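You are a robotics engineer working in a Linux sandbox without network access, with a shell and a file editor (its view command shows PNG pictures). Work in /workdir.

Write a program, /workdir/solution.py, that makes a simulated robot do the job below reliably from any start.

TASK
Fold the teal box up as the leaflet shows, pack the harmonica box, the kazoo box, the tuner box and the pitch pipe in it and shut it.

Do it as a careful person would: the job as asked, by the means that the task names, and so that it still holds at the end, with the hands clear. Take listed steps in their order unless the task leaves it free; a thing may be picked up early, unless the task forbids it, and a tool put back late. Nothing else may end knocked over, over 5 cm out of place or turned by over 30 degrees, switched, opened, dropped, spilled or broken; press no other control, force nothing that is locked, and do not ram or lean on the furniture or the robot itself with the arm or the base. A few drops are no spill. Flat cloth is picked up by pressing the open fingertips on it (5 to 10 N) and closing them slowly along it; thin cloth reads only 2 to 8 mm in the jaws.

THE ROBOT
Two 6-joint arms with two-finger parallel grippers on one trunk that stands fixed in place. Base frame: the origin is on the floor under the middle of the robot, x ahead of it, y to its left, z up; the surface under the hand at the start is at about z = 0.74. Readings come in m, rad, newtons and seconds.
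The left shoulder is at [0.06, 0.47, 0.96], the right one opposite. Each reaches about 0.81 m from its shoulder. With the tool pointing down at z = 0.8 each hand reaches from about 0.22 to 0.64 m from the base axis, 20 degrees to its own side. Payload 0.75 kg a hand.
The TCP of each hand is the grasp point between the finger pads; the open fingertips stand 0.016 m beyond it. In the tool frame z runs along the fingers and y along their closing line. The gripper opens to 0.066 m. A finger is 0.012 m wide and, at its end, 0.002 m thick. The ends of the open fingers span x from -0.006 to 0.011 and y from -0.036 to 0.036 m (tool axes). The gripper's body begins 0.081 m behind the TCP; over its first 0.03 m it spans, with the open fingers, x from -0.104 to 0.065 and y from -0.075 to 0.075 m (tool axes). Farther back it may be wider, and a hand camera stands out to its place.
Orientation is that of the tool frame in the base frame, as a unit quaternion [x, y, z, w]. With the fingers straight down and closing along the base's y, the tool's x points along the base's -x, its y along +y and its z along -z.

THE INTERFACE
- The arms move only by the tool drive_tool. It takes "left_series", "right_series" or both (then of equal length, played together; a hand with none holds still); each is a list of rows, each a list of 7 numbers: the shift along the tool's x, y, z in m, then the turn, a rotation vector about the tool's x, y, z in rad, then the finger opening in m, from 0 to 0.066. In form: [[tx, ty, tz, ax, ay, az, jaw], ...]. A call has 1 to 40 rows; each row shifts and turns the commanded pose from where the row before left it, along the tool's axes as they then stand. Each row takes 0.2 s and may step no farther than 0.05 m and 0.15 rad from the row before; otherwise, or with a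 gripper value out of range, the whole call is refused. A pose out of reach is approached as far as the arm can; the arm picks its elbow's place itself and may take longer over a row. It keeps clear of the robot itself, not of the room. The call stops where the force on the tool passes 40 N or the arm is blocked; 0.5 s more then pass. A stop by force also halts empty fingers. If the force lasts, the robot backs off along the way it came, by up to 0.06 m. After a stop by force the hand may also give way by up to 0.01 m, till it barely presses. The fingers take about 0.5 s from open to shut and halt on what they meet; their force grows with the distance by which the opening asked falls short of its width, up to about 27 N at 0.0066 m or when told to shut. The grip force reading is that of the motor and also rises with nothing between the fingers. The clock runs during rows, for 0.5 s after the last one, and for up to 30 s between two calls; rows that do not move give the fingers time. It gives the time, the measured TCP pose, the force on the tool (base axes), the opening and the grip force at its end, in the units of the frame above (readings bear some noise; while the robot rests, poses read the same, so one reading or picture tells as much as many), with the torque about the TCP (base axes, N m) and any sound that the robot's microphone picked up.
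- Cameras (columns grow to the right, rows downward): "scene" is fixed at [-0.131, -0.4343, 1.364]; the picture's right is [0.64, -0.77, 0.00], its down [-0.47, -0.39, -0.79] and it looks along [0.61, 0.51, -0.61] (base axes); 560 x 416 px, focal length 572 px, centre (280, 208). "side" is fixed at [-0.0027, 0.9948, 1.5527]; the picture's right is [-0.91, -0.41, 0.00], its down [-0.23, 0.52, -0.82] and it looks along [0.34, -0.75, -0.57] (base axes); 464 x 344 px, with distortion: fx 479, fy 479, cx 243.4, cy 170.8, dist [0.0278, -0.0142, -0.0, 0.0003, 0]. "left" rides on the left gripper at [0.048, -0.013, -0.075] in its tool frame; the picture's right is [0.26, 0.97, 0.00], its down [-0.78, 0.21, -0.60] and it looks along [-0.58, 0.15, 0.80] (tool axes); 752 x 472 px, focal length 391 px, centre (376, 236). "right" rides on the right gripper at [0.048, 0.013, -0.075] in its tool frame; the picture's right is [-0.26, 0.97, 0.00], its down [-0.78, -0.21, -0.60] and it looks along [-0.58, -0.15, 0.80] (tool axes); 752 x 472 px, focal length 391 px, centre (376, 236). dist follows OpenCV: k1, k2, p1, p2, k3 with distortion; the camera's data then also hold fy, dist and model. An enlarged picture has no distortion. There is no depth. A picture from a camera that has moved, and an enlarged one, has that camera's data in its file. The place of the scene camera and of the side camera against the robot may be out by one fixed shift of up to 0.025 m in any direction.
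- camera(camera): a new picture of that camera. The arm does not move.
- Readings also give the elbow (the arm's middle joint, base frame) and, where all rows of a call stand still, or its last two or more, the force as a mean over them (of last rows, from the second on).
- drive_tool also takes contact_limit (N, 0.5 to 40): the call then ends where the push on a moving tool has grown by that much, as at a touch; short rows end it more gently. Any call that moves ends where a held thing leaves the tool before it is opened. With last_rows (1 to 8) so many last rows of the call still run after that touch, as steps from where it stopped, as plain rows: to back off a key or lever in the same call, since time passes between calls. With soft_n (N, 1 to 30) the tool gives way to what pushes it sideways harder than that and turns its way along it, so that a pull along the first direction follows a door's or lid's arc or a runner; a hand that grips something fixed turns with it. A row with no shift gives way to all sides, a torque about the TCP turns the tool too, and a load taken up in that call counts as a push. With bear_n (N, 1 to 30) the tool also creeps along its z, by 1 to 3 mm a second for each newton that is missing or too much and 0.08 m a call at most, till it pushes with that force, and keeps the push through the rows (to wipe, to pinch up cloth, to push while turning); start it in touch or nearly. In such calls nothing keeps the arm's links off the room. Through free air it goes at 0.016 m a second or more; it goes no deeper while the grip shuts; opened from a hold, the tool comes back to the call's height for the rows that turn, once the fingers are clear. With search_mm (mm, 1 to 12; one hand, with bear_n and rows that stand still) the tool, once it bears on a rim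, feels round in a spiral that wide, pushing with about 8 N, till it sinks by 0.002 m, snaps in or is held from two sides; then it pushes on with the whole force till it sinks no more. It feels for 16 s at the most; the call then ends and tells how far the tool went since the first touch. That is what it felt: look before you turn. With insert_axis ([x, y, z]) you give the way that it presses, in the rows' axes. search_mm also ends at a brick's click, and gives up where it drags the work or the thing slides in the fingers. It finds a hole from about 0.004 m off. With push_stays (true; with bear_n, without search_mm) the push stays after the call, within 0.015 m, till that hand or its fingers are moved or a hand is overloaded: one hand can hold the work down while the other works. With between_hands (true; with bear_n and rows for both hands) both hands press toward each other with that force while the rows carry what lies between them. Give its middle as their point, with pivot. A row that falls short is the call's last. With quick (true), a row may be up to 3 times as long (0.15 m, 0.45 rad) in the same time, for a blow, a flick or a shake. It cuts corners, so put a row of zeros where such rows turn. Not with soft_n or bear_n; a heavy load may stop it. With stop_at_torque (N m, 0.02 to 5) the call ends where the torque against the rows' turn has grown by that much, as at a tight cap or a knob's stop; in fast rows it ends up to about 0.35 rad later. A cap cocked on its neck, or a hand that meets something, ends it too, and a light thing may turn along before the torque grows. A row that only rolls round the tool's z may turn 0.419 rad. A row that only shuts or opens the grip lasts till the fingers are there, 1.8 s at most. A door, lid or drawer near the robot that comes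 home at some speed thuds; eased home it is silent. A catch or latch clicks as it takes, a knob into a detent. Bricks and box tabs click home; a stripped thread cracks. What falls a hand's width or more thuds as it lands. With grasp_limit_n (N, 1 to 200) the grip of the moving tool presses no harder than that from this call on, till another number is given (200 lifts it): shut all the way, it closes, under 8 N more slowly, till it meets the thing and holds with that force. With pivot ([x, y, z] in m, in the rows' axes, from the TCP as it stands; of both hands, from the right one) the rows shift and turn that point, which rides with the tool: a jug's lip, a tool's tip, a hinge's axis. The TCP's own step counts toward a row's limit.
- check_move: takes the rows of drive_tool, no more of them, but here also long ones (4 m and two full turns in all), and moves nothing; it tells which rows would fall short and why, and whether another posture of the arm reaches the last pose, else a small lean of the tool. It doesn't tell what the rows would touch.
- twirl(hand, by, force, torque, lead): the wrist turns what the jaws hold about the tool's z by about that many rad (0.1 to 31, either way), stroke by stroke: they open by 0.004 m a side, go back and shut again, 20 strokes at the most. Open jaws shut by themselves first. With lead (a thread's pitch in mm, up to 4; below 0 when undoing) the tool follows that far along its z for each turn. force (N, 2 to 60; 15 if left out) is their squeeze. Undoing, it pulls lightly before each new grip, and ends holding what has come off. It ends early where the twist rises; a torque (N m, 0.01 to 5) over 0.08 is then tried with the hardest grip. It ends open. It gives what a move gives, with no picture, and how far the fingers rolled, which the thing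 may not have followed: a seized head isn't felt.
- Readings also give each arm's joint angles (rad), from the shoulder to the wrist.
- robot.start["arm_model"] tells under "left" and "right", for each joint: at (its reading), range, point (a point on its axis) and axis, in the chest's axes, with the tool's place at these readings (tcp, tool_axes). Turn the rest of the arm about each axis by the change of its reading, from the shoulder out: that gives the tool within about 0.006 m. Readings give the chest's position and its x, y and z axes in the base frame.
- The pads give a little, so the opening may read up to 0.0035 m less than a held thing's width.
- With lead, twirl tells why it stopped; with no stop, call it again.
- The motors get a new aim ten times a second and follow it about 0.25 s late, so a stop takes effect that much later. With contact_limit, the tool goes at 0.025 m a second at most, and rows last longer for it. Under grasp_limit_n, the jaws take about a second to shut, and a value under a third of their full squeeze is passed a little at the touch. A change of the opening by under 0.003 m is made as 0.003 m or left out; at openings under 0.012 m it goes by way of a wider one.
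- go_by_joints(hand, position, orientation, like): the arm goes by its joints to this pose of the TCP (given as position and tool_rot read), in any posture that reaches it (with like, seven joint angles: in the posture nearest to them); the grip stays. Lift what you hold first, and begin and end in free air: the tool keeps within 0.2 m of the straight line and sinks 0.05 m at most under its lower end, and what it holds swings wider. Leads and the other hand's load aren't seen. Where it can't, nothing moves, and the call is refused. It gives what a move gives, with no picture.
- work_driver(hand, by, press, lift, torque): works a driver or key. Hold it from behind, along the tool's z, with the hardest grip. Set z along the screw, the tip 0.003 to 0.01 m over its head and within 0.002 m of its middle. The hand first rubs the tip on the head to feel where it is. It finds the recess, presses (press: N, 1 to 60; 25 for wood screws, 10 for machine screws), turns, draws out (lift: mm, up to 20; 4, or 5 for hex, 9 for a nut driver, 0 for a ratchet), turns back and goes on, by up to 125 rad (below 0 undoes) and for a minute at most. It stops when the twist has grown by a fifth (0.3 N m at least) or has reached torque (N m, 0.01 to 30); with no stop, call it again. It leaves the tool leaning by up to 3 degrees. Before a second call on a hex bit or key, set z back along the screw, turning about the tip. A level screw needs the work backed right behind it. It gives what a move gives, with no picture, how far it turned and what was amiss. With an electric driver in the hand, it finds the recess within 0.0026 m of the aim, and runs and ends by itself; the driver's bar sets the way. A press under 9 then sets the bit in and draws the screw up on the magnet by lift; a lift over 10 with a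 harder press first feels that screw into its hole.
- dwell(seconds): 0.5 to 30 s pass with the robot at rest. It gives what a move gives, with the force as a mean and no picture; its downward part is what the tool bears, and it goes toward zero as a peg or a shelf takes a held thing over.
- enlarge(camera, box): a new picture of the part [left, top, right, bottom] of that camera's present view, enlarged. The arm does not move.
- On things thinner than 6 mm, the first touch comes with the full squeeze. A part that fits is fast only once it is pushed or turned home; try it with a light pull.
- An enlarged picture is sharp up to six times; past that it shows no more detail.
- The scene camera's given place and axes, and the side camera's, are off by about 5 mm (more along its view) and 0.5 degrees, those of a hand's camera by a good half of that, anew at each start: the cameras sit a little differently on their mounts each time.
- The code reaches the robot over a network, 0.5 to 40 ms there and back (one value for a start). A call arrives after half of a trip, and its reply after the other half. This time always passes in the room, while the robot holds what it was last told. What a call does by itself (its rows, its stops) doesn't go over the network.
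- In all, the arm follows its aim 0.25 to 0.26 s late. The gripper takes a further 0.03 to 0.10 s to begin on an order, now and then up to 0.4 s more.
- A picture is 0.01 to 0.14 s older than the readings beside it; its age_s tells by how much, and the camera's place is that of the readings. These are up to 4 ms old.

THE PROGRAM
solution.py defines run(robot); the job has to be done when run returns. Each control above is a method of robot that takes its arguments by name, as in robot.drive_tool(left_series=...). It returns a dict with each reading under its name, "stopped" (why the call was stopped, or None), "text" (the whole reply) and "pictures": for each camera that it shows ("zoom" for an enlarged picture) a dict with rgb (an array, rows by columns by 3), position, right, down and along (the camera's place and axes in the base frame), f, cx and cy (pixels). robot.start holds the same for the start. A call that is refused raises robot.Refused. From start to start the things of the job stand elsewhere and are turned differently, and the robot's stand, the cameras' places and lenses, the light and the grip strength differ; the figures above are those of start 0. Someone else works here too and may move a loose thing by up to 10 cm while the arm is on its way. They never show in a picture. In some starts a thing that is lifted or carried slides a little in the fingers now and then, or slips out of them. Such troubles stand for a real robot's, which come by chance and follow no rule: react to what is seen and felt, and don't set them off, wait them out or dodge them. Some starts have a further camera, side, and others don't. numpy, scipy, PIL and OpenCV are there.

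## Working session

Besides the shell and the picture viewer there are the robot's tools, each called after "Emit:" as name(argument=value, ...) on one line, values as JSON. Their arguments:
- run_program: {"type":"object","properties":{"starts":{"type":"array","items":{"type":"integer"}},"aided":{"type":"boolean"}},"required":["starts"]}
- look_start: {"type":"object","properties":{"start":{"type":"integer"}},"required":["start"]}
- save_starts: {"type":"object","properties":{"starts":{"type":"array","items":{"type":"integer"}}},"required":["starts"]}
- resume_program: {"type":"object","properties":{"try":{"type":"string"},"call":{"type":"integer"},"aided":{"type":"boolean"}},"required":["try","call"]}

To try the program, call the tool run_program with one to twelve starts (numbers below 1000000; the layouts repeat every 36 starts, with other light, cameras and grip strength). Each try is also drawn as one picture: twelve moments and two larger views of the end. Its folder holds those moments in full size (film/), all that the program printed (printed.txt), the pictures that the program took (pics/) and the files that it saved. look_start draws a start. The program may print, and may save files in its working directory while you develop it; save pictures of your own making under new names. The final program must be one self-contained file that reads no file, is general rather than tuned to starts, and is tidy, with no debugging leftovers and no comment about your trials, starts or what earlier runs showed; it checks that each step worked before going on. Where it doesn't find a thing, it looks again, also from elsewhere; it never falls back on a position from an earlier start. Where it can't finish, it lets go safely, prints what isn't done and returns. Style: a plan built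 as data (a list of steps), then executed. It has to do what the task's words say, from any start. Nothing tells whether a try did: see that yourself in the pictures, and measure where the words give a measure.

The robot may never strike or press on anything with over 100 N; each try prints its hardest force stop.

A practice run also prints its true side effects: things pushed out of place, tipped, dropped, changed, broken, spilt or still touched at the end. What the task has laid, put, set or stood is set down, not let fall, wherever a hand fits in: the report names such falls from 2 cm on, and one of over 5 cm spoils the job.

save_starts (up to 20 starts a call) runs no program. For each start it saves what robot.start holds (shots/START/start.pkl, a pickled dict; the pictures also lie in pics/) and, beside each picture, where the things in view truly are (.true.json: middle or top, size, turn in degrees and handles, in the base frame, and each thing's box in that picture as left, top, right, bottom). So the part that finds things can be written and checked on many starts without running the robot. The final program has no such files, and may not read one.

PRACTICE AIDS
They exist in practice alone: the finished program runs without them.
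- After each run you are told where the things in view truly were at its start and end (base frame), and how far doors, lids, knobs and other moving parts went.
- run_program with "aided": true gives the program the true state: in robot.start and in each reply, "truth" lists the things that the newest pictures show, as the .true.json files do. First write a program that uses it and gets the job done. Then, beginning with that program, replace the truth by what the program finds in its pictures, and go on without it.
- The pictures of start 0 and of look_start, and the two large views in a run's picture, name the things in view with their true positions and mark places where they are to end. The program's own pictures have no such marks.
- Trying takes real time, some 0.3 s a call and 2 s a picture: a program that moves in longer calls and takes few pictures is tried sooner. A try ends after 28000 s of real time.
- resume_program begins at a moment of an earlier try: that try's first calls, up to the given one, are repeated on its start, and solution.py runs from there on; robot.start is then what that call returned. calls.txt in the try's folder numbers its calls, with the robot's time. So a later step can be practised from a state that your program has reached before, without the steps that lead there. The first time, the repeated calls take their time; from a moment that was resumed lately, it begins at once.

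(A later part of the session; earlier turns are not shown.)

```bash
cd /workdir && sed -n 820,1200p job.py
```

```text
    box, flap = job.box, job.angle('lid flap')
    fork, R = Fork(job, box.sub(0, 0, -90), -1), box.R @ Rx(-50) @ Rz(-90) @ DOWN

    def on(wall, lid, bent, gap, r=20):
        y, z = back_section(wall, lid, bent, r, 0)
        return fork.mark(0, -y, z, wall + lid + bent - 90, gap)

    def under(wall, radius, push=0):
        P = box.at(10, 76.5 + radius * cos(wall), 1.5 + radius * sin(wall))
        return P - R @ [-0.005, 0, 0.016], R, 0, box.R @ [0, -push * sin(wall), push * cos(wall)]

    def lift():
        y, held = back_section(0, 0, flap, 22, 0)[0], max(flap, 58)
        job.go('left', fork.mark(0, -y, 90, -25, 50))
        fork.move(fork.mark(0, -y, 55, -25, 50))
        job.settle('left')
        fork.move(fork.mark(0, 3 - y, 22, -25, 50))
        fork.move(on(0, 0, held, 0), on(0, 0, held, 0), grasp_limit_n=200)
        keys = [(0, 0, held), (22, 8, flap), (62, 6, flap - 10), (24, 0, flap)]
        fork.move(*[on(*key, 0) for key in between(keys[:3], 6)], holding=True)
        job.state('  lifted', 'gap %.1f' % job.gap('left'))  #D
        fork.move(*[on(*key, 0) for key in between(keys[2:], 6)], on(24, 0, flap, 45), on(24, 0, flap, 45), on(24, 0, flap, 45, 70))
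        job.state('  lowered')  #D

    pin(job, box, 10)
    if back_section(job.angle('back wall'), job.angle('lid'), 0, 0)[1] < 50:
        lift()
    job.go('left', under(32, 270))
    job.move('left', under(12, 215), under(12, 170))
    job.move('left', *[under(*key) for key in between([(12, 170, 0), (50, 170, 2), (96, 168, 2)], 6)])
    job.state('  upright')  #D
    job.move('left', *[under(*key) for key in between([(96, 168, 2), (30, 170, 0)], 8)], under(30, 240))
    job.park('left')
    unpin(job)
    job.stir()
    job.tell('right', (0, 60, 30), 130, *BACK_OPEN)
    job.inspect('right', (0, 60, 30), 'back wall', 'lid', height=130)
    if job.angle('back wall') < 15:
        job.park('right')
        for sx in SIDE:
            sweep_ear(job, sx, 88)
        raise Failed('the back wall has not risen')


def shut_lid(job):
    """The left hand brings the lid over; the right one bends the flap in and presses the lid home."""
    job.inspect('right', (0, 60, 30), 'back wall', 'lid', height=130)
    job.park('right')
    box, wall, lid, flap, x = job.box, job.angle('back wall') - 8, job.angle('lid'), job.angle('lid flap'), -20
    R, across = box.R @ Rx(40) @ DOWN, np.array([cos(40), sin(40)])

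    def left(P, push=(0, 0, 0), pace=None, tilt=40, jaw=0.06):
        Q = box.R @ Rx(-tilt) @ Rz(90) @ DOWN
        return tcp(box.at(*P), Q), Q, jaw, box.R @ push, pace

    def on_lid(wall, lid, clear=0):
        a = wall + lid
        tilt = np.interp(a, [100, 140], [55, 48])
        spot = back_section(wall, lid, 0, -28, 1.5 + 5 * abs(cos(a - tilt)) + clear)
        return left((38, *spot), 2 * np.array([0, -sin(a), cos(a)]), None, tilt, 0)

    def right(middle, push=(0, 0)):
        return tcp(box.at(x, *middle), R), R, 0.031, box.R @ [0, *push]

    def astride(lid, bent, inward=0, down=0, clear=0):
        return right(back_section(90, lid, bent, 19) + 16.5 * across + clear * np.array([-sin(40), cos(40)]), (inward, -down))

    def tuck(keys, more=0):
        job.both(*zip(*[(left((x, 82 - more, 42), (0, -key[2], 0)), astride(*key)) for key in between(keys, 4)]))
        job.state('  tuck', 'left %.1f miss %s' % (box.local(job.tip('left'))[1], (1000 * box.R.T @ (job.arm['right'].target()[0] - job.arm['right'].pose()[0])).round(1)))  #D
        return 1000 * (job.arm['right'].pose()[0] - job.arm['right'].target()[0])[2]

    def pressing(y, z, gap, down):
        Q = box.R @ Rx(22) @ DOWN
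        return tcp(box.at(x, y, z), Q, 1, gap / 1000), Q, gap / 1000, -down * UP, 0.005

    def bring_over():
        pin(job, box, 20)
        start = on_lid(wall, lid)
        job.go('left', (start[0] + box.R @ [0, 0.05, 0.09], *start[1:3]))
        job.move('left', (start[0] + box.R @ [0, 0.03, 0],), start)
        keys = [(wall, lid), (max(wall, 60), lid + 4), (90, min(lid + 10, 53)), (90, 53)]
        job.move('left', *[on_lid(*key) for key in between(keys, 5)])
        job.state('  over')  #D
        job.move('right', STILL, (job.arm['right'].target()[0] + box.R @ [0, -0.04, 0.025],), right((-130, 130)), astride(54, flap, clear=18))
        job.settle('right')
        job.move('right', astride(54, flap), astride(55, flap + 8, 0, 1), astride(56, flap + 16, 1, 2))
        job.state('  both')  #D
        job.move('left', on_lid(90, 54, 20), left((35, 70, 140)), left((20, 110, 80)), left((x, 100, 42)))

    def tuck_flap():
        tuck([(56, flap + 16, 1, 2), (60, 92, 4, 3), (66, 118, 6, 3)])
        more = np.clip(box.local(job.tip('left'))[1] - 83, 0, 8)
        for _ in range(3):
            if tuck([(66, 118, 6, 3), (76, 114, 6, 3), (81, 104, 5, 3)], more) < 5:
                break
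            more += 3
            tuck([(78, 110, 5, 3), (66, 118, 6, 2)], more)
        job.both([left((x, 82, 42))], [pressing(-37, 75, 31, 2), pressing(-38, 75, 46, 2), *[pressing(-39, 75, 62, 2)] * 2])
        job.state('  opened')  #D

    tucked = wall + lid > 152
    if tucked:
        job.go('left', left((x, 110, 110)))
        job.move('left', left((x, 100, 42)))
    else:
        job.expect(LID_AJAR[1])
        bring_over()
    job.settle('left')
    job.move('left', left((x, 82, 42), pace=0.006))
    job.state('  behind')  #D
    if tucked:
        job.go('right', pressing(-39, 100, 62, 0))
    else:
        tuck_flap()
    job.both([left((x, 82, 42), pace=0.001), left((x, 79, 42), (0, -2, 0), 0.001)], [pressing(-42, 51, 62, 8)])
    job.state('  pressed', 'tip %s' % box.local(job.tip('right', 1)).round(1))  #D
    job.move('left', left((x, 100, 42)), left((0, 110, 100)))
    job.rise('right', 0.06)
    job.park('left', 'right')
    job.stir()
    job.expect({'left lid wing': (91, 3), 'right lid wing': (91, 3)})
    job.tell('left', (0, 20, 50), 200, LID_SHUT, *LID_AJAR)
    job.park('left')
    job.inspect('right', (0, 0, 30), 'lid', height=180)
    job.park('right')
    if job.angle('back wall') + job.angle('lid') < 175:
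        raise Failed('the lid stands open')


# ---- the goods ----

# Width, length and height (mm), the colour to go by, the place in the box, how far the hand may lean there,
# and how far before its middle the thing is gripped.
GOODS = {'harmonica box': ((34, 108, 23), hue_score(0, 18), (53, 5), 33, 8),
         'kazoo box': ((30, 100, 22), hue_score(57, 14), (7, 5), 33, 8),
         'tuner box': ((44, 62, 22), hue_score(220, 22), (-46, 31), 33, 17),
         'pitch pipe': ((48, 48, 19), metal_score, (-46, -30), 18, 0)}


def in_box(job, p):
    return (np.abs(job.box.local(p)[:2]) < [96, 76]).all()


def resting_at(job, p, yaw):
    """The frame of a thing that lies at p: on the board, in the box or on the table."""
    return Frame(p, yaw, TABLE + (0.003 if in_box(job, p) else 0.008 * (overlap(job, p[None]) > -5)))


def spot_good(job, name, views, near, radius, turns, cell):
    """Where a thing is in the views, or None."""
    size, score = GOODS[name][:2]
    solid, yaws = near.solid(*size), np.arange(-turns, turns + 1, 1500 * cell)
    if size[0] == size[1]:
        solid, yaws = near.all([(24 * cos(a), 24 * sin(a), size[2]) for a in range(0, 360, 15)]), [0]
    for view in views:
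        for ground in (job.board.solid(300, 130, 8), job.box.solid(190, 150, 45)):
            view.paint(view.coloured_ground, ground, 1)
        view.paint(view.open, job.box.sub(0, -73, 0).solid(197, 10, 51), 0, 7)
    shift, yaw, merit = match(views, [solid], score, near.at(0, 0, size[2]), radius, yaws, cell)
    found = resting_at(job, near.p + shift, near.yaw + yaw)
    job.report_good(name, found, merit, cell)  #D
    return found if merit > 0.3 else None


def find_good(job, name):
    """Look over the board and round about it, then closely at the thing."""
    size = GOODS[name][0]
    for wide in (0, 1, 2):
        if wide or not job.goods.get(name):
            spots = [job.board.at(x, y) for x in (-90, 90) for y in ((-90, 90) if wide else (0,))] + [job.box.p] * (wide > 0)
            views = []
            for P in spots:
                job.gaze('right', P, 190 + 30 * wide, job.heading('right', P) + 50 * (wide > 1), -5)
                views.append(job.view('right'))
            middle = resting_at(job, job.board.p + (job.box.p - job.board.p) * 0.3 * (wide > 0), 0)
            found = [spot_good(job, name, some, middle, 0.2 + 0.07 * wide, 90, 0.004) for some in [views] + [[view] for view in views]]
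            job.goods[name] = next((F for F in found if F), None)
        for _ in range(3):
            near = job.goods[name]
            if near is None:
                break
            heading = job.heading('right', near.p)
            near = Frame(near.p, heading - 90 if size[0] == size[1] else (near.yaw - heading + 160) % 180 - 160 + heading, near.p[2])
            job.gaze('right', near.at(0, 0, size[2]), 105, near.yaw + 90, -10)
            view = job.view('right')
            found = spot_good(job, name, [view], near, 0.12, 90, 0.004)
            job.goods[name] = found = found and spot_good(job, name, [view], found, 0.012, 9, 0.001)
            if found and np.linalg.norm(found.p - near.p) < 0.02 and abs(found.yaw - near.yaw) < 20:
                return found
    raise Failed('cannot find the ' + name)


def astride_good(F, tilt, z=0, gap=0, pace=None):
    R = F.R @ Rx(tilt) @ Rz(90) @ DOWN
    return tcp(F.at(0, 0, 8 + z), R), R, min(66, gap) / 1000, None, pace


def over_wall(F):
    return 62 - 1000 * (F.p[2] - TABLE)


def least_tilt(job, F, spare=0.018):
    return next((tilt for tilt in range(0, 46, 3)
                 if job.can('right', [astride_good(F, tilt, z) for z in (0, over_wall(F))], spare)), 90)


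def grip_for(job, here):
    """The most upright grip that reaches a thing, turned against it if need be; gives its frame and tilt."""
    toward = np.sign(job.heading('right', here.p) - 90 - here.yaw)
    for spare in (0.018, 0.01, 0.003):
        for skew, most in ((0, 30), (10, 33), (20, 45), (27, 45)):
            grip = here.sub(0, 0, toward * skew)
            tilt = least_tilt(job, grip, spare)
            if tilt <= most:
                return grip, tilt
    return None, 90


def take(job, size, grip, tilt):
    """Grip a thing and lift it; tells whether it is held."""
    wide = size[0] + (14 if in_box(job, grip.p) else 26)
    job.go('right', astride_good(grip, tilt, over_wall(grip), wide))
    job.move('right', astride_good(grip, tilt, 25, wide))
    job.settle('right')
    job.move('right', astride_good(grip, tilt, 0, wide, 0.012))
    if grip.local(job.tip('right'))[2] < size[2] - 5:
        job.move('right', *[astride_good(grip, tilt)] * 2, grasp_limit_n=200)
        job.state('  gripped', 'tilt %d gap %.1f grip %.0f' % (tilt, job.gap('right'), job.last['right_grip_force']))  #D
        if 15 < job.gap('right') < size[0] + 6:
            job.move('right', astride_good(grip, tilt, over_wall(grip)), holding=True)
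            return job.gap('right') > 15
    job.move('right', astride_good(grip, tilt, 4, wide), astride_good(grip, tilt, over_wall(grip), wide))
    return False


def set_down(job, there, tilt):
    """Lower what is held and let go of it, unless it is lost on the way."""
    job.move('right', astride_good(there, tilt, 28), holding=True)
    job.settle('right')
    job.move('right', astride_good(there, tilt, 5, 0, 0.012), astride_good(there, tilt, 0, 0, 0.003), holding=True)
    loose = job.gap('right') + 7
    job.move('right', *[astride_good(there, tilt, 0, loose)] * 2, astride_good(there, tilt, 25, loose, 0.012),
             astride_good(there, tilt, over_wall(there) + 10, loose))


def place_in_box(job, name):
    there = job.box.sub(*GOODS[name][2], 0)
    return Frame(there.p, there.yaw, TABLE + 0.003)


def lies_right(job, name, found):
    size, there = GOODS[name][0], place_in_box(job, name)
    off, turned = there.local(found.p), abs((found.yaw - there.yaw + 90) % 180 - 90) * (size[0] != size[1])
    room = min(10, GOODS[name][2][1] - size[1] / 2 + 59)
    return abs(off[0]) + size[1] / 2 * sin(turned) < 13 and -room < off[1] < 18


def stays_put(job):
    """Whether the left camera, posted behind the lid, still finds the box where it was."""
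    before = job.box
    job.stir(0.002)
    return job.look('left') and np.linalg.norm(job.box.p - before.p) < 0.02


def pack(job, name):
    """Bring a thing to its place in the box; one that lies far away is first set down where another one lay."""
    size, _, _, steepest, before = GOODS[name]
    job.inspect('left', (0, 80, 30), height=220, heading=-90)
    for attempt in range(6):
        here = find_good(job, name)
        if lies_right(job, name, here) or (attempt > 2 and in_box(job, here.p)):
            return
        grip, tilt = grip_for(job, here.sub(0, -before, 0))
        if grip is None:
            if in_box(job, here.p):
                return
            raise Failed('the %s is out of reach' % name)
        there = place_in_box(job, name).sub(0, -before, 0)
        needed = min(least_tilt(job, there), max(steepest, least_tilt(job, there, 0.004)))
        if needed > steepest + 9:
            raise Failed('the box is out of reach')
        stages = [F for F in job.cleared if least_tilt(job, F) < tilt - 6]
        direct = tilt <= steepest + 6 or attempt > 1 or not stages
        if not direct:
            there = min(stages, key=lambda F: least_tilt(job, F)).sub(0, -before, 0)
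        if not take(job, size, grip, max(tilt, needed - 4) if direct else tilt):
            continue
        tilt = max(needed, min(tilt, steepest)) if direct else tilt
        job.travel('right', astride_good(there, tilt, over_wall(there)), holding=True)
        if job.gap('right') < 15:
            job.goods[name] = resting_at(job, job.tip('right'), here.yaw)
            continue
        if direct and not stays_put(job):
            job.go('right', astride_good(grip, tilt, over_wall(grip)))
            set_down(job, grip, tilt)
            raise Failed('the box is not where it was')
        set_down(job, there, tilt)
        job.goods[name] = there.sub(0, before, 0)
        if direct and not in_box(job, here.p):
            job.cleared.append(here)
    raise Failed('the %s does not get into the box' % name)


def check_goods(job):
    job.inspect('right', (0, 0, 20), height=130)
    view = job.view('right')
    for name in GOODS:
        found = spot_good(job, name, [view], place_in_box(job, name), 0.06, 90, 0.003)
        if not (found and in_box(job, found.p)):
            pack(job, name)
    job.park('left')


# What is done, where the box has to stand for it, and how.
PLAN = [
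    ('find the blank', None, find_blank),
    ('sight the left hand', None, calibrate, 'left'),
    ('sight the right hand', None, calibrate, 'right'),
    ('find the board', None, find_board),
    ('raise the left side', None, raise_side, -1),
    ('raise the right side', FOR_SIDE, raise_side, 1),
    ('turn the left front ear in', FOR_EARS, swing_ear, -1),
    ('turn the right front ear in', FOR_EARS, swing_ear, 1),
    ('bend the inner wall', None, bend_inner_wall),
    ('raise the front wall and roll the inner wall over', FOR_FRONT, close_front),
    ('press the tabs home', None, seat_tabs),
    ('turn the left back ear in', FOR_LID, sweep_ear, -1),
    ('turn the right back ear in', None, sweep_ear, 1),
    ('fold the left wing', None, fold_wing, -1),
    ('fold the right wing', None, fold_wing, 1),
    ('fold the flap', None, fold_flap),
    ('raise the back wall', FOR_PACKING, raise_back),
    *[('pack the ' + name, STILL_THERE, pack, name) for name in GOODS],
    ('see that all is packed', STILL_THERE, check_goods),
    ('shut the lid', STILL_THERE, shut_lid)]
TRIES = 4


def let_go(job):
    """Open the hands a little, lift them clear and park them."""
    for hand in HANDS:
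        try:
            if np.linalg.norm(job.arm[hand].pose()[0] - PARK[hand][0]) > 0.03:
                job.sync(hand)
                job.play({hand: [(job.arm[hand].goal, min(OPEN, job.gap(hand) / 1000 + 0.016), np.zeros(3))] * 2})
                job.rise(hand, max(0.01, TABLE + 0.15 - job.tip(hand)[2]))
                job.park(hand)
        except (Failed, Unreachable, job.robot.Refused) as trouble:
            print('The %s hand cannot go to its parking place: %s' % (hand, trouble))


def carry_out(job, place, step, *args):
    """Do one step; when it fails, clear the hands, find the box anew and try again."""
    for attempt in range(TRIES):
        try:
            if attempt and job.board:
                job.stir(0.008)
                job.inspect('left', (0, -20, 20), height=170)
                job.park('left')
            if place:
                carry(job, *place)
            return step(job, *args)
        except (Failed, Unreachable, job.robot.Refused) as trouble:
            job.trouble(trouble)  #D
            let_go(job)
            if attempt == TRIES - 1:
                raise Failed(trouble)


def run(robot):
    job = Job(robot)
    for k, (what, place, step, *args) in enumerate(PLAN):
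        try:
            carry_out(job, place, step, *args)
        except Failed as trouble:
            print('Could not %s: %s. Not done: %s.' % (what, trouble, '; '.join(entry[0] for entry in PLAN[k:])))
            return
    print('The box is folded, packed and shut.')
```

```bash
cd /workdir && cat see.py; cat dev.py exp.py
```

```text
import cv2
from scipy.spatial import ConvexHull

TABLE = 0.74


def rectangle(x0, x1, y0, y1):
    return [(x0, y0), (x1, y0), (x1, y1), (x0, y1)]


def mirrored(outline):
    return [(-x, y) for x, y in outline[::-1]]


def blank():
    """The panels of the blank: parent, a point of the crease, its axis and convex outlines (mm, in the flat)."""
    tab = [(38.3, -181.3), (68.3, -181.3), (71.3, -178.3), (35.3, -178.3)]
    panels = {
        'floor': (None, (0, 0), (1, 0), [rectangle(-96.5, 96.5, -76.5, 76.5)]),
        'front wall': ('floor', (0, -76.5), (-1, 0), [rectangle(-98.5, 98.5, -124.6, -76.5)]),
        'wall top': ('front wall', (0, -124.6), (-1, 0), [rectangle(-94, 94, -131.5, -124.6)]),
        'inner wall': ('wall top', (0, -131.5), (-1, 0),
                       [[(-91, -178.3), (91, -178.3), (94, -131.5), (-94, -131.5)], tab, mirrored(tab)]),
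        'back wall': ('floor', (0, 76.5), (1, 0), [rectangle(-96.7, 96.7, 76.5, 124.5)]),
        'lid': ('back wall', (0, 124.5), (1, 0), [rectangle(-93, 93, 124.5, 267.5)]),
        'lid flap': ('lid', (0, 267.5), (1, 0), [[(-87.3, 267.5), (87.3, 267.5), (75.5, 307.3), (-75.5, 307.3)]])}
    for side, sx in (('left ', -1), ('right ', 1)):
        on = mirrored if sx < 0 else list
        panels[side + 'side'] = ('floor', (96.5 * sx, 0), (0, -sx), [on(rectangle(96.5, 145, -74, 74))])
        panels[side + 'front ear'] = (side + 'side', (0, -73.3), (-1, 0),
                                      [on([(100.3, -133.2), (132.7, -133.2), (143, -113.3), (143, -73.3), (100.3, -73.3)])])
        panels[side + 'back ear'] = (side + 'side', (0, 73.3), (1, 0),
                                     [on([(100.3, 73.3), (143, 73.3), (143, 108.2), (132.7, 128.2), (100.3, 128.2)])])
        panels[side + 'lid wing'] = ('lid', (92.5 * sx, 0), (0, -sx),
                                     [on([(93, 131), (100, 133.5), (108, 138.5), (115.5, 146), (123, 157), (132, 176),
                                          (132, 245.5), (93, 261)])])
    return panels


PANELS = blank()
CREASES = list(PANELS)[1:]
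SEEN_CREASES = [name for name in CREASES if name != 'wall top']


class Piece:
    """A convex piece of card: its bounding planes and points along its outline, in the flat."""

    def __init__(self, panel, outline):
        self.panel = panel
        corners = np.array(outline, float) / 1000
        sides = np.roll(corners, -1, 0) - corners
        lengths = np.linalg.norm(sides, axis=1)
        out = np.c_[sides[:, 1] / lengths, -sides[:, 0] / lengths, 0 * lengths]
        self.corners = np.array([(x, y, z) for x, y in corners for z in (0, 0.003)])
        self.normals = np.vstack([out, UP, -UP])
        self.levels = np.r_[(out[:, :2] * corners).sum(1), 0.003, 0]
        self.beyond = np.c_[corners + sides / 2, 0.0015 + 0 * lengths] + 0.0045 * out
        self.cut = np.zeros(len(self.normals), bool)
        spots = [(i, s) for i, length in enumerate(lengths) for s in np.linspace(0.003, length - 0.003, int(length / 0.005))]
        self.edge = np.repeat([i for i, s in spots], 2)
        self.points = np.array([np.r_[corners[i] + sides[i] * s / lengths[i], z] for i, s in spots for z in (0, 0.003)])

    def holds(self, points):
        return (points @ self.normals.T < self.levels).all(1)


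PIECES = [Piece(name, outline) for name, panel in PANELS.items() for outline in panel[3]]
for _piece in PIECES:
    _piece.cut[:-2] = ~np.any([other.holds(_piece.beyond) for other in PIECES], 0)


def unfold(place, angles):
    """Pose of every panel, and the twists of the creases, for a place (x, y, yaw) and crease angles."""
    poses, twists = {'floor': (turn(place[2] * UP), np.r_[place[:2], TABLE])}, []
    for name, angle in zip(CREASES, angles):
        parent, point, axis, _ = PANELS[name]
        (R, t), point, axis = poses[parent], np.r_[point, 1.5] / 1000, np.r_[axis, 0.0]
        r = turn(axis * angle)
        poses[name] = R @ r, t + R @ (point - r @ point)
        twists.append(twist(R @ axis, R @ point + t))
    return poses, np.array(twists)


def twist(axis, point):
    return np.r_[np.cross(point, axis), axis]


def hangs_on(name):
    return [] if name == 'floor' else [CREASES.index(name)] + hangs_on(PANELS[name][0])


def first_hit(eye, rays, poses):
    """For each ray the piece that it meets first (-1 for none), and whether it ends on anything but teal."""
    near, which, bare = np.full(len(rays), np.inf), np.full(len(rays), -1), np.ones(len(rays), bool)
    for k, piece in enumerate(PIECES):
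        R, t = poses[piece.panel]
        rate = rays @ R @ piece.normals.T + 1e-12
        s = (piece.levels - piece.normals @ (R.T @ (eye - t))) / rate
        entry = np.where(rate < 0, s, -np.inf)
        hit = (entry.max(1) < np.where(rate > 0, s, np.inf).min(1)) & (entry.max(1) > 0) & (entry.max(1) < near)
        near[hit], which[hit], bare[hit] = entry[hit].max(1), k, piece.cut[entry[hit].argmax(1)]
    return which, bare


FINGER = np.array([(x, y, z) for xs, ys, z in (((-4, 8), (-0.5, 3), 17.5), ((-25, 24), (4, 30), -50)) for x in xs for y in ys]) / 1000

GRIPPER = [np.array([(x, y, z) for xs, width, z in part for x in xs for y in (-width, width)]) / 1000
           for part in ((((-5, 9), 10, 17), ((-27, 30), 42, -70)), (((-25, 70), 75, -68), ((-40, 70), 75, -110)))]


class View:
    """A picture with even colours, and the place from which it was taken."""

    def __init__(self, picture, gain):
        self.rgb = cv2.GaussianBlur(picture['rgb'].astype(np.float32) * gain, (0, 0), 0.7)
        self.f, self.centre = picture['f'], np.array([picture['cx'], picture['cy']]) - 0.5
        self.eye = np.array(picture['position'], float)
        self.R = Rot.from_matrix(np.column_stack([picture['right'], picture['down'], picture['along']])).as_matrix()
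        self.open = np.ones(self.rgb.shape[:2], np.float32)
        self.coloured_ground = 0 * self.open
        red, green, blue = cv2.split(self.rgb)
        self.teal = np.minimum(green, 1.15 * blue) - red - 2 * np.maximum(blue - 1.15 * green, 0)
        self.teal_share = self.teal / (green + 14)

    def ride(self, p, R, gap):
        """Note how the camera sits on the tool, and blank out the fingers."""
        self.mount = R.T @ (self.eye - p), R.T @ self.R
        for sign in (1, -1):
            self.paint(self.open, ((FINGER + [0, gap / 2, 0]) * [1, sign, 1]) @ R.T + p, 0, 25)

    def hide(self, p, R):
        """Blank out the other hand."""
        for solid in (part @ R.T + p for part in GRIPPER):
            if self.pixels(solid)[1].min() > 0.02:
                self.paint(self.open, solid, 0, 5)

    def paint(self, image, solid, value, rim=1):
        outline = cv2.convexHull(self.pixels(solid)[0].astype(np.int32))
        cv2.fillConvexPoly(image, outline, value)
        cv2.polylines(image, [outline], True, 0, rim)

    def pixels(self, points):
        local = (points - self.eye) @ self.R
        depth = np.maximum(local[..., 2], 0.004)
        return local[..., :2] / depth[..., None] * self.f + self.centre, depth

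    def rays(self, pixels):
        return np.c_[(pixels - self.centre) / self.f, np.ones(len(pixels))] @ self.R.T

    def read(self, image, pixels):
        if pixels.size == 0:
            return np.zeros(pixels.shape[:2])
        return cv2.remap(image, pixels.astype(np.float32), None, cv2.INTER_LINEAR)

    def colours(self):
        """Hue in degrees, how surely there is a colour at all, and brightness against that of the table."""
        hue, saturation, value = cv2.split(cv2.cvtColor(self.rgb, cv2.COLOR_RGB2HSV))
        light = np.percentile(value[(saturation < 0.25) & (self.open > 0)], 75)
        return hue, np.clip((saturation * value - 9) / 14, 0, 1), value / light

    def outline(self, poses):
        """Points of the box where teal should give way to something else in this picture, with normals that way."""
        rows = []
        for k, piece in enumerate(PIECES):
            R, t = poses[piece.panel]
            rows.append(np.c_[piece.points @ R.T + t, np.cross(UP, piece.normals[piece.edge]) @ R.T, 20 * k + piece.edge])
        rows = np.vstack(rows)
        at, depth = self.pixels(rows[:, :3])
        normal = (self.pixels(rows[:, :3] + 1e-4 * rows[:, 3:6])[0] - at) @ [[0, 1], [-1, 0]]
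        normal /= np.linalg.norm(normal, axis=1)[:, None] + 1e-12
        across = at + np.array([-2.7, -0.7, 0.7, 2.7])[:, None, None] * normal
        keep = (depth > 0.05) & (self.read(self.open, across).min(0) > 0.99)
        rows, at, depth, normal = (a[keep] for a in (rows, at, depth, normal))
        hit, bare = (a.reshape(4, -1) for a in first_hit(self.eye, self.rays(across[:, keep].reshape(-1, 2)), poses))
        line = rows[:, 6].astype(int)
        keep = (bare[0] == bare[1]) & (bare[1] != bare[2]) & (bare[2] == bare[3]) & (hit[1:3] == line // 20).any(0)
        normal[bare[0]] *= -1
        return tuple(a[keep] for a in (rows[:, :3], line, at, depth, normal))

    def crossings(self, at, normal, reach):
        """Up to four places along each normal, nearest first, where teal ends."""
        steps = np.arange(-reach - 4, reach + 4.5, 0.5)
        line = at[:, None] + steps[:, None] * normal[:, None]
        amount, share, seen = (self.read(image, line) for image in (self.teal, self.teal_share, self.open))
        teal = share > 0.22
        i, k = np.nonzero(teal[:, 3:-12] & teal[:, 7:-8] & ~teal[:, 8:-7] & (seen[:, :-15] > 0.99) & (seen[:, 15:] > 0.99))
        near = amount[i[:, None], k[:, None] + np.arange(2, 13)]
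        high, low = near[:, :4].max(1, initial=0), np.maximum(near[:, 6:].min(1, initial=255), -10)
        near = np.minimum.accumulate(np.where(np.arange(11) < near[:, :4].argmax(1)[:, None], high[:, None], near), 1)
        level = (high + low)[:, None] / 2
        where = steps[k + 2] + 0.5 * np.clip((near[:, :-1] - level) / (near[:, :-1] - near[:, 1:] + 1e-6), 0, 1).sum(1)
        found = np.full((len(at), 4), 1e3)
        count = np.zeros(len(at), int)
        for j in np.argsort(np.abs(where)):
            if count[i[j]] < 4 and high[j] - low[j] > 12:
                found[i[j], count[i[j]]] = where[j]
                count[i[j]] += 1
        return found


def match(views, solids, score, middle, radius, yaws, cell):
    """Where near a middle, and how turned, convex solids best cover the pixels of a score; gives shift, turn and merit."""
    size = max(np.linalg.norm((solid - middle)[:, :2], axis=1).max() for solid in solids) + 0.02
    size += max((solid[:, 2] - middle[2]).max() for solid in solids)
    half, n = int(size / cell), int(radius / cell)
    grid = np.arange(-half - n, half + n + 1) * cell
    plane = middle + np.stack(np.broadcast_arrays(grid[None], grid[:, None], 0), -1)
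    total, area = np.zeros((len(yaws), 2 * n + 1, 2 * n + 1)), 0
    for view in views:
        flat = view.read(score(view) * view.open, view.pixels(plane)[0])
        for k, yaw in enumerate(yaws):
            shape = np.zeros((2 * half + 1,) * 2, np.uint8)
            for solid in solids:
                rays = (solid - middle) @ Rz(yaw).T + middle - view.eye
                spots = view.eye + rays * ((middle[2] - view.eye[2]) / np.minimum(rays[:, 2], -0.01))[:, None]
                cv2.fillConvexPoly(shape, cv2.convexHull(np.int32(16 * (half + (spots - middle)[:, :2] / cell))), 1, shift=4)
            rim = cv2.dilate(shape, np.ones((7, 7))) - shape
            total[k] += cv2.matchTemplate(flat, np.float32(shape) - 0.5 * np.float32(rim), cv2.TM_CCORR)
        area += shape.sum()
    k, row, column = np.unravel_index(total.argmax(), total.shape)
    return cell * np.array([column - n, row - n, 0]), yaws[k], total.max() / area


def teal_score(view):
    return np.clip((view.teal_share - 0.15) * 10, -0.3, 1)


def hue_score(middle, width):
    def score(view):
        hue, sure, _ = view.colours()
        no_glare = np.clip(10 * (0.82 - view.rgb.min(2) / (view.rgb.max(2) + 1)), 0, 1)
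        return np.float32(sure * np.where(np.abs((hue - middle + 180) % 360 - 180) < width, 1, -no_glare))
    return score


def metal_score(view):
    """Black, or without colour over a coloured ground, since the pitch pipe may glare."""
    _, sure, light = view.colours()
    return np.float32((1 - sure) * np.clip(3.2 - 4 * light, view.coloured_ground, 1) - sure)


def board_score(view):
    hue, sure, light = view.colours()
    wood = np.where((hue > 27) & (hue < 44), 1, np.where(view.teal_share > 0.1, -1, 0.6))
    return np.float32(np.clip(5 * light - 2, 0, 1) * (sure * wood + sure - 1))


class Belief:
    """What is known of both arms' errors, of the box's place and of its creases, with the uncertainty of it all."""
    ARM = {'left': slice(0, 12), 'right': slice(12, 24)}
    PLACE, ANGLES, SLACK = np.arange(24, 27), np.arange(27, 41), np.arange(41, 47)
    PLAY = np.repeat([0.0005, 0.0015], 3)

    def __init__(self):
        self.x = np.zeros(47)
        arm = [0.012] * 3 + [0.04] * 3 + [0.003] * 3 + [0.005] * 3
        self.P = np.diag(np.r_[arm, arm, 0.03, 0.03, 0.1, [0.002] * 14, self.PLAY] ** 2)

    def loosen(self, index, spread):
        self.P[index, index] += np.square(spread)

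    @staticmethod
    def index(crease):
        """Where a crease's angle is kept. The wall top is too narrow to see, so its angle counts to the inner wall."""
        return Belief.ANGLES[[CREASES.index(name) for name in ['wall top'] * (crease == 'inner wall') + [crease]]]

    def unsure(self, crease):
        return doubt(self.P, crease)

    def spread(self, crease):
        k = self.index(crease)
        return np.sqrt(self.P[np.ix_(k, k)].sum())

    def expect(self, crease, angle, spread):
        k = self.index(crease)
        self.reset(k, angle / len(k), 0.002)
        self.P[np.ix_(k, k)] += (spread / len(k)) ** 2

    def solids(self, x):
        poses = unfold(x[self.PLACE], x[self.ANGLES])[0]
        return [piece.corners @ poses[piece.panel][0].T + poses[piece.panel][1] for piece in PIECES]

    def place_camera(self, view, arm, x):
        """Set the view's camera by the state x; gives the twists by which the state moves it."""
        own, slack = x[self.ARM[arm.name]], x[self.SLACK]
        p, R, axes, points = arm.chain(view.joints + own[:6])
        view.eye = p + R @ (view.mount[0] + own[6:9] + slack[:3])
        view.R = R @ turn(own[9:] + slack[3:]) @ view.mount[1]
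        loose = [np.r_[axis, 0, 0, 0] for axis in R.T] + [twist(axis, view.eye) for axis in R.T]
        twists = np.zeros((47, 6))
        twists[self.ARM[arm.name]] = [twist(*joint) for joint in zip(axes, points)] + loose
        twists[self.SLACK] = loose
        return twists

    def compare(self, view, arm, x, reach):
        """Offsets of the picture's edges from the box's outline, their spread, and how the state changes them."""
        twists = -self.place_camera(view, arm, x)
        poses, twists[self.ANGLES] = unfold(x[self.PLACE], x[self.ANGLES])
        twists[self.PLACE] = [np.eye(6)[0], np.eye(6)[1], twist(UP, poses['floor'][1])]
        points, line, at, depth, normal = view.outline(poses)
        pull = np.c_[normal * view.f, -(normal * (at - view.centre)).sum(1)] / depth[:, None] @ view.R.T
        J = np.c_[pull, np.cross(points, pull)] @ twists.T
        piece = line // 20
        J[:, self.ANGLES] *= MOVED_BY[piece]
        noise = np.hypot(0.5, 0.0003 * view.f / depth)
        return view.crossings(at, normal, reach), J, noise, np.sqrt(1 + np.bincount(line)[line] / 3), piece, at

    def fit(self, view, arm, x, widest):
        """Refine x on the picture; gives the state, its covariance, and which outline points found their edge."""
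        prior = np.linalg.inv(self.P)
        for width in [w for w in (24, 12, 6, 3) if w < widest] + [1.5, 1.2]:
            found, J, noise, shared, piece, at = self.compare(view, arm, x, 3 * width + 2)
            scale = np.maximum(np.minimum(width, np.sqrt(((J @ self.P) * J).sum(1))), 1.3 * noise)
            step, information = np.zeros(47), prior
            for _ in range(6):
                offset = np.take_along_axis(found, np.abs(found - (J @ step)[:, None]).argmin(1)[:, None], 1)[:, 0]
                miss = np.abs(offset - J @ step) / scale
                weight = (miss < 4) / (1 + miss ** 2) ** 2 / (np.maximum(noise, scale / 3) * shared) ** 2
                information = prior + J.T @ (J * weight[:, None])
                step = np.linalg.solve(information, J.T @ (weight * offset) + prior @ (self.x - x))
            x = x + step
        return Fit(x, np.linalg.inv(information), np.abs(offset - J @ step) < 2.5 * noise, piece, at)

    def accept(self, fit):
        self.x, self.P = fit.x.copy(), fit.P.copy()
        self.reset(self.SLACK, 0, self.PLAY)

    def reset(self, index, value, spread):
        self.x[index], self.P[index], self.P[:, index] = value, 0, 0
        self.loosen(index, spread)


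class Fit:
    """A state fitted to a picture, and which points of the outline found their edge."""

    def __init__(self, x, P, found, piece, at):
        self.x, self.P, self.found, self.piece, self.at = x, P, found, piece, at
        self.merit = 2 * found.sum() - len(found)
        self.good = found.sum() >= max(25, 0.6 * len(found))

    def own(self, crease):
        return self.found[MOVED_BY[self.piece, CREASES.index(crease)]]

    def shows(self, crease, least):
        own = self.own(crease)
        return own.sum() >= max(least, 0.65 * len(own)) and not doubt(self.P, crease)


def doubt(P, crease):
    k = Belief.index(crease)
    return P[np.ix_(k, k)].sum() > np.radians(3.5) ** 2


MOVED_BY = np.array([np.isin(np.arange(14), hangs_on(piece.panel)) for piece in PIECES])


def even_gain(rgb):
    """Gains that make the grey table top grey."""
    pixels = rgb.reshape(-1, 3)[::7].astype(np.float32)
    pixels = pixels[(pixels.min(1) > 0.72 * pixels.max(1)) & (pixels.max(1) > 70) & (pixels.max(1) < 245)]
    grey = np.median(pixels / pixels.mean(1)[:, None], 0)
    return np.float32(1 / grey)
import pickle,os,traceback,time
_P=dict(kv.split('=') for kv in os.environ.get('PAR','').split())
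def PAR(k,v): return float(_P.get(k,v))
LOG=open('log.txt','w')
def log(*a):
    print(*[np.round(x,3) if isinstance(x,(np.ndarray,float,np.floating)) else x for x in a],file=LOG); LOG.flush()
SH={'left side':'LS','right side':'RS','front wall':'FW','back wall':'BW','left front ear':'LF','right front ear':'RF','left back ear':'LB','right back ear':'RB','wall top':'WT','inner wall':'IW','lid':'LID','lid flap':'FL','left lid wing':'LW','right lid wing':'RW'}
RESCUE=False
class Dev(Job):
    def __init__(s,robot):
        s.truth={}; s.cur=set(); s.seen={}; s.n=0; s.local=getattr(robot,'local',False) is True; s.rec=[]
        Job.__init__(s,robot)
    def note(s,r):
        for t in r.get('truth',[]): s.truth[t['name']]=t
        if 'truth' in r: s.cur={t['name'] for t in r['truth']}
        if r.get('pictures'): s.pics=r['pictures']
        if r['stopped']: log('   STOP',r['stopped'][:110])
        for l in r['text'].split('\n'):
            if l.startswith(('heard','TOUCH','CLICK')): log('   SOUND',l[:120])
        return Job.note(s,r)
    def cam(s,c):
        if not s.local: s.view(c)
    def view(s,c):
        v=Job.view(s,c); s.n+=1
        if s.local:
            v.crossings=lambda at,normal,reach:np.zeros((len(at),4)); return v
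        s.rec.append(dict(camera=c,reply={k:x for k,x in s.last.items() if k not in('pictures','text')},picture={k:x for k,x in s.pics[c].items() if k!='rgb'},x=s.belief.x.copy(),P=s.belief.P.astype(np.float32)))
        return v
    def dump(s):
        if not s.local: pickle.dump(dict(rec=s.rec,gain=s.gain,start={k:x for k,x in s.robot.start.items() if k!='pictures'}),open('rec.pkl','wb'))
    def true_x(s):
        x=s.belief.x.copy()
        if 'teal box' in s.cur: t=s.truth['teal box']; x[24:27]=[*t['centre'][:2],np.radians(t['yaw'])]
        for k,n in enumerate(CREASES):
            if 'teal box '+n in s.cur: x[27+k]=np.radians(s.truth['teal box '+n]['now'])
        return x
    def state(s,tag,extra=''):
        o=[]
        if 'teal box' in s.truth:
            t=s.truth['teal box']; at=np.array([t['centre'][0]*1000,t['centre'][1]*1000,t['yaw']])
            if np.abs(at-s.seen.get('at',0)).max()>2: s.seen['at']=at; o.append('box %d,%d,%d'%tuple(at))
            if t['tilt']: o.append('tilt%d'%t['tilt'])
        for k,v in SH.items():
            if 'teal box '+k in s.truth:
                a=s.truth['teal box '+k]['now']
                if abs(a-s.seen.get(v,0))>2.5: s.seen[v]=a; o.append('%s=%.0f'%(v,a))
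        log('%.0f'%s.last['clock'],tag,*o,extra)
    def felt(s,h): a=s.arm[h]; return '%s F%s miss%s'%(h[0],np.round(s.box.R.T@s.last[h+'_ft_force']).astype(int),np.round(1000*s.box.R.T@(a.pose()[0]-a.target()[0])).astype(int))
    def snap(s):
        if 'RESUME' in globals():
            for c in s.gain:
                if c not in HANDS:
                    v=s.first[c]; u=v.pixels(s.box.at(0,-50,30))[0]; w=v.f*0.15/v.pixels(s.box.at(0,-50,30))[1]
                    s.note(s.robot.enlarge(camera=c,box=[int(max(0,u[0]-w)),int(max(0,u[1]-w*.75)),int(u[0]+w),int(u[1]+w*.75)]))
    def trouble(s,e): s.state('TROUBLE',' | '.join('%s:%d'%(f.name,f.lineno) for f in traceback.extract_tb(e.__traceback__)[1:])+' '+repr(e)[:300])
    def tell(s,*a):
        Job.tell(s,*a)
        if s.local: s.belief.x=s.true_x()
    def look(s,hand,*creases):
        if s.local: s.belief.x=s.true_x()
        ok=Job.look(s,hand,*creases); view,fit=s.shown
        if s.local: s.belief.x=s.true_x(); s.belief.x[:24]=0; s.arm['left'].offset=s.arm['right'].offset=np.zeros(6)
        else: s.rec[-1].update(creases=creases,ok=ok)
        d=s.true_x()-s.belief.x if 'teal box' in s.cur else 0*fit.x; e=-np.degrees(d[27:41]); e[2]+=e[1]; e[1]=0; sd=np.degrees(np.sqrt(np.diag(fit.P))[27:41])
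        arm=s.arm[hand]; G=np.zeros((3,47)); G[:,Belief.ARM[hand].start:Belief.ARM[hand].start+6]=arm.jacobian(arm.q)[2][:3]; G[:2,24:26]=-np.eye(2)
        s.state('look%d %s%s %d/%d'%(s.n,hand[0],'' if ok else ' BAD' if not fit.good else ' UNSEEN',fit.found.sum(),len(fit.found)),
            '| '+' '.join('%s=%.0f~%.1f'%(SH[c],s.angle(c),sd[CREASES.index(c)]) for c in creases)+' sd%.1f'%(1000*np.sqrt(np.diag(G@fit.P@G.T).max()))+
            (' err %.0f,%.0f,%.0f '%(-1000*d[24],-1000*d[25],-np.degrees(d[26]))+' '.join('%s%+.0f'%(SH[c],x) for c,x in zip(CREASES,e) if abs(x)>(2 if c in creases else 6)) if 'teal box' in s.cur and not s.local else ''))
        if RESCUE and ok and not s.local and 'teal box' in s.cur and s.last['clock']>60:
            for c in creases:
                k=CREASES.index(c)
                if abs(e[k])>7: log('   RESCUE',c); s.expect(c,s.angle(c)-e[k],2)
        return ok
    def report_board(s):
        if 'goods board' in s.truth:
            t=s.truth['goods board']; log('board at',s.board.p[:2],s.board.yaw,'err',1000*(s.board.p[:2]-t['centre'][:2]),(s.board.yaw-t['yaw'])%180-90)
    def report_good(s,name,F,merit,cell):
        t=s.truth.get(name)
        log('   spot%d %s cell %d merit %.2f'%(s.n,name,cell*1000,merit),*(('err',(1000*(F.p[:2]-t['centre'][:2])).round(0),round((F.yaw-t['yaw'])%180-90),'z',t['centre'][2],'tilt',t['tilt']) if t else (F.p,F.yaw)))
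_find_board,_spot_good=find_board,spot_good
def local_board(job):
    t=job.truth['goods board']; job.board=Frame(t['centre'],t['yaw']+90)
    for x in (-70,70): job.gaze('right',job.board.at(x,0),190,tilt=-5)
    job.park('right'); job.report_board(); job.edge=min(job.board.solid(300,130,8)[:,0].min(),job.box.all(footprint(job))[:,0].min())
def spot_good(job,name,views,near,*a):
    if not job.local: return _spot_good(job,name,views,near,*a)
    t=job.truth[name]; return resting_at(job,np.array(t['centre']),near.yaw if 'pipe' in name else near.yaw+(t['yaw']-near.yaw)%180-90)
def run(robot):
    job,plan=resume(robot) if 'RESUME' in globals() else (Dev(robot),list(enumerate(PLAN)))
    if job.local and 'setup' in globals(): plan=setup(job,plan)
    try:
        for k,(what,place,step,*args) in [p for p in plan if p[0]<=PAR('last',LAST)]:
            if job.local and step is find_board: step=local_board
            job.seen.clear(); job.state('== %d %s'%(k,what))
            carry_out(job,place,step,*args); job.dump()
        job.seen.clear(); job.state('== END')
    except Exception as e:
        log('FAILED',' | '.join('%s:%d'%(f.name,f.lineno) for f in traceback.extract_tb(e.__traceback__)),repr(e)[:400]); job.seen.clear(); job.state('== END')
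    job.dump()
    for h in HANDS: log(h,1000*job.belief.x[Belief.ARM[h]].round(4))
LAST=99
if "first" in _P: TRIES=int(PAR("tries",1))
def setup(job,plan):
    first=int(PAR('first',0))
    if not first: return plan
    f={}
    if first>5: f.update(LS=PAR('S',81),RS=PAR('S',81)+2,LB=-7,RB=-10)
    if first>7: f.update(LF=77,RF=77)
    if first>10: f.update(LS=(90,82),RS=(90,82),LF=(90,77),RF=(90,77),FW=(90,45),WT=(90,50),IW=(90,55))
    if first>12: f.update(LB=87,RB=87)
    if first>15: f.update(LW=91,RW=91,FL=52)
    if first>16: f.update(BW=33)
    f.update({k:PAR(k,0) for k in('BW','LID','LB','RB') if k in _P})
    if 'FW' in _P: f.update(FW=PAR('FW',0),WT=PAR('WT',0),IW=PAR('IW',0))
    if first>10: job.robot.latch()
    job.robot.setfold(**f); job.note(job.robot.reply()); job.belief.x=job.true_x(); job.park('right','left'); local_board(job); job.robot.trace=int(PAR('trace',0))
    return [p for p in plan if first<=p[0] and p[0] not in eval(_P.get('skip','[]'))]
```

```bash
cd /workdir && cat exp_stop.py; ls runs | tail -5; cat runs/052*/log.txt; cat runs/053*/log.txt
```

```text
def run(robot):
    job=Dev(robot); job.park('right','left')
    def show(t): print(t,*['%s miss %s F %s'%(h,(1000*(job.arm[h].pose()[0]-job.arm[h].target()[0])).round(1),job.last[h+'_ft_force']) for h in HANDS])
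    PL,PR=np.array([0.40,0.27,TABLE]),np.array([0.42,0.03,TABLE])
    for k,opts in enumerate([{},{'contact_limit':6}]):
        hold(job,'left',PL,23); show('held')
        job.go('right',prod(job,'right',PR,30)); show('above')
        a=job.arm['left']; aim0=a.aim[0].copy(); p0=a.pose()[0]
        job.move('right',prod(job,'right',PR,2),prod(job,'right',PR,0,55),**opts); print(job.last['stopped']); show('stopped')
        job.note(robot.dwell(seconds=1)); show('later'); print('left aim below pose',1000*(p0-aim0),'moved',1000*(a.pose()[0]-p0))
        job.move('left',STILL,prod(job,'left',PL,60)); show('left up')
        job.rise('right'); job.sync('left'); job.sync('right')
    job.park('right','left')
051_start48
051_start53
051_start7
052_start19
053_start19
15   bears box 418,203,2 left z 3.8 push 23 F [ 5. -4. 28.]
32   bears left z 4.6 push 23 F [ 6. -6. 27.]
14   bears box 418,203,2 left z 3.6 push 23 F [ 9. -5. 28.]
   STOP stopped in row 11 (right hand): the force on the tool passed its limit at 40 N (the readings are from after th
33   bears left z 3.2 push 23 F [ 1. -1. 32.]
   STOP stopped in row 3 (right hand): the force on the tool changed by as much as was asked; the commanded pose now l
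```

```bash
cd /workdir && grep -h "STOP" runs/051_start*/log.txt | sed 's/[0-9]\+/N/g' | sort | uniq -c | sort -rn; echo; for s in 48 53; do echo == $s; sed -n '/== 4 /,/== 5 /p' runs/051_start$s/log.txt | cut -c1-200 | head -40; done
```

```text
     24    STOP stopped in row N (left hand): the force on the tool passed its limit at N N (the readings are from after the
     19    STOP stopped in row N (left hand): the force on the tool passed its limit at N N (the readings are from after the 
     11    STOP stopped in row N (left hand): the held thing left the tool; the commanded pose is now the measured one
      4    STOP stopped in row N (right hand): the force on the tool passed its limit at N N (the readings are from after the
      1    STOP stopped in row N (right hand): the held thing left the tool; the commanded pose is now the measured one

== 48
74 == 4 raise the left side box 378,239,-8 
77 look16 l 85/85 |  sd0.8 err -0,-2,-1 
    place [0.404 0.247] -8.675 cost 10 slack [86]
85   bears left z 4.7 push 12 F [ 5. -4. 18.]
   STOP stopped in row 9 (left hand): the force on the tool passed its limit at 40 N (the readings are from after the 
92 look17 l 90/93 |  sd0.8 err -1,-3,-1 
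    place [0.404 0.246] -8.584 cost 10 slack [86]
100   bears left z 4.7 push 12 F [ 4. -2. 19.]
   STOP stopped in row 10 (left hand): the force on the tool passed its limit at 40 N (the readings are from after the
107 look18 l 74/75 box 385,239,-8 |  sd0.8 err -0,-4,-0 
    place [0.404 0.245] -8.403 cost 10 slack [86]
114   bears left z 5.2 push 12 F [ 4. -2. 16.]
   STOP stopped in row 11 (left hand): the force on the tool passed its limit at 40 N (the readings are from after the
118 TROUBLE raise_side:1167 | draw_near:981 Failed('the blank does not slide')
127 look19 l 128/129 |  sd0.8 err -1,-2,-0 
132 look20 l 88/90 |  sd0.8 err -1,-2,-0 
    place [0.404 0.246] -8.299 cost 10 slack [86]
138   bears left z 4.4 push 12 F [-1.  0. 21.]
   STOP stopped in row 11 (left hand): the force on the tool passed its limit at 40 N (the readings are from after the
145 look21 l 79/80 box 390,239,-8 |  sd0.8 err 0,-2,-0 
    place [0.404 0.247] -8.189 cost 10 slack [87]
150   bears left z 4.9 push 12 F [ 5. -4. 15.]
157 look22 l 85/87 box 397,242,-7 |  sd0.8 err -1,-2,-1 
161 look23 l 151/151 | LS=-0~0.2 sd0.6 err -0,-3,-1 
    touch z 0.9 press 18 F 22 u -0.7 gap 59.0 of 59.9 grip 10
179   fold 38 LS=38 gap 55.3 of 56.8
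185 look24 l 107/107 LS=13 | LS=13~1.0 sd1.3 err -1,-3,-0 
    touch z 1.0 press 18 F 17 u -0.7 gap 57.8 of 58.2 grip 7
199   fold 63 LS=64 gap 51.0 of 52.4
205 look25 l 111/111 LS=22 | LS=21~0.7 sd1.4 err 1,-3,-0 
    touch z 0.8 press 12 F 16 u -0.7 gap 57.5 of 57.9 grip 6
221   fold 73 LS=78 gap 46.5 of 49.6
228 look26 l 105/105 LS=37 | LS=36~0.5 sd1.4 err 0,-3,-1 
    touch z 0.8 press 16 F 18 u -0.5 gap 53.7 of 59.0 grip 3
240   fold 100 LS=105 gap 34.3 of 38.6
246 look27 l 101/101 LS=52 | LS=52~0.6 sd1.4 err -0,-3,-0 
    touch z 0.7 press 18 F 16 u -1.1 gap 52.2 of 57.2 grip 3
256   fold 108 LS=113 gap 26.7 of 29.0
263 look28 l 102/102 LS=56 | LS=56~0.6 sd1.4 err -0,-3,-1 
278   laid 152 LS=149 LF=-27 LB=-28 
== 53
73 == 4 raise the left side box 370,276,-1 
76 look16 l 99/100 |  sd0.8 err -1,3,0 
    place [0.403 0.279] -0.62 cost 0 slack [103]
82   bears left z 4.6 push 12 F [ 1. -0. 14.]
   STOP stopped in row 7 (left hand): the force on the tool passed its limit at 40 N (the readings are from after the 
88 look17 l BAD 17/116 |  sd1.3 err 31,4,-1 
92 look18 l 228/236 |  sd0.9 err 0,2,-0 
    place [0.403 0.277] -0.455 cost 0 slack [103]
97   bears left z 4.5 push 12 F [ 5. -3. 17.]
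   STOP stopped in row 7 (left hand): the force on the tool passed its limit at 40 N (the readings are from after the 
104 look19 l 100/107 box 376,275,0 |  sd0.8 err 0,2,-0 
    place [0.403 0.277] -0.345 cost 0 slack [103]
109   bears left z 4.1 push 12 F [-0.  2. 23.]
   STOP stopped in row 8 (left hand): the force on the tool passed its limit at 40 N (the readings are from after the 
113 TROUBLE box 381,273,0 raise_side:1167 | draw_near:981 Failed('the blank does not slide')
121 look20 l 123/125 |  sd0.8 err 0,2,-0 
126 look21 l 99/99 |  sd0.8 err -0,2,-0 
    place [0.403 0.275] -0.229 cost 0 slack [103]
132   bears left z 4.5 push 12 F [ 7. -4. 13.]
   STOP stopped in row 10 (left hand): the force on the tool passed its limit at 40 N (the readings are from after the
139 look22 l 90/93 box 384,272,0 |  sd0.8 err -1,2,-0 
    place [0.403 0.274] -0.145 cost 0 slack [102]
145   bears left z 3.9 push 12 F [-2.  1. 22.]
   STOP stopped in row 10 (left hand): the force on the tool passed its limit at 40 N (the readings are from after the
153 look23 l 87/89 box 388,271,0 |  sd0.8 err -0,2,-0 
    place [0.403 0.273] -0.127 cost 0 slack [102]
158   bears left z 4.2 push 12 F [-2.  2. 23.]
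   STOP stopped in row 8 (left hand): the force on the tool passed its limit at 40 N (the readings are from after the 
162 TROUBLE raise_side:1167 | draw_near:981 Failed('the blank does not slide')
170 look24 l 133/134 |  sd0.8 err -0,3,0 
175 look25 l 99/100 |  sd0.8 err 0,2,-0 
    place [0.403 0.273] -0.019 cost 0 slack [102]
182   bears left z 4.4 push 12 F [ 1. -1. 25.]
   STOP stopped in row 10 (left hand): the force on the tool passed its limit at 40 N (the readings are from after the
190 look26 l 87/88 |  sd0.8 err -1,3,-0 
    place [0.403 0.273] -0.159 cost 0 slack [102]
195   bears left z 4.1 push 12 F [ 2. -1. 20.]
202 look27 l 104/106 box 402,267,1 |  sd0.8 err -0,2,-1 
206 look28 l 154/154 | LS=0~0.3 sd0.6 err -1,2,-1 
    touch z 1.3 press 22 F 27 u -1.5 gap 59.3 of 61.6 grip 9
```

```bash
cd /workdir && ls runs/051_start48 | head -20; sed -n 1,5p runs/051_start48/calls.txt | cut -c1-300; grep -n "^\S* *8[0-9]\.\|^\S* *9[0-9]\." runs/051_start48/calls.txt | head -30 | cut -c1-250; ls runs/051_start48/pics | head -30; grep -c "" runs/051_start48/calls.txt
```

```text
calls.txt
film
film.png
log.txt
pics
printed.txt
rec.pkl
solution.py
1 0.7 s check_move
2 4.2 s drive_tool
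3 4.2 s check_move
4 7.5 s drive_tool
5 8.5 s dwell
70:70 80.2 s drive_tool
71:71 80.2 s check_move
72:72 80.9 s drive_tool
73:73 80.9 s check_move
74:74 81.6 s drive_tool
75:75 81.6 s check_move
76:76 82.3 s drive_tool
77:77 82.3 s check_move
78:78 83.1 s drive_tool
79:79 83.1 s check_move
80:80 84.4 s drive_tool
81:81 84.4 s check_move
82:82 85.1 s drive_tool
83:83 85.1 s check_move
84:84 87.4 s drive_tool
85:85 87.4 s check_move
86:86 88.7 s drive_tool
87:87 89.5 s go_by_joints
88:88 89.5 s check_move
89:89 91.2 s drive_tool
90:90 92.2 s dwell
91:91 92.2 s camera
92:92 92.4 s check_move
93:93 94.1 s drive_tool
94:94 94.2 s check_move
95:95 95.3 s drive_tool
96:96 95.3 s check_move
97:97 96.0 s drive_tool
98:98 96.0 s check_move
99:99 96.7 s drive_tool
000_left.json
000_left.png
000_right.json
000_right.png
000_scene.json
000_scene.png
000_side.json
000_side.png
007_left.json
007_left.png
012_left.json
012_left.png
016_left.json
016_left.png
022_left.json
022_left.png
026_left.json
026_left.png
031_left.json
031_left.png
038_right.json
038_right.png
042_right.json
042_right.png
048_right.json
048_right.png
053_right.json
053_right.png
058_right.json
058_right.png
1606
```

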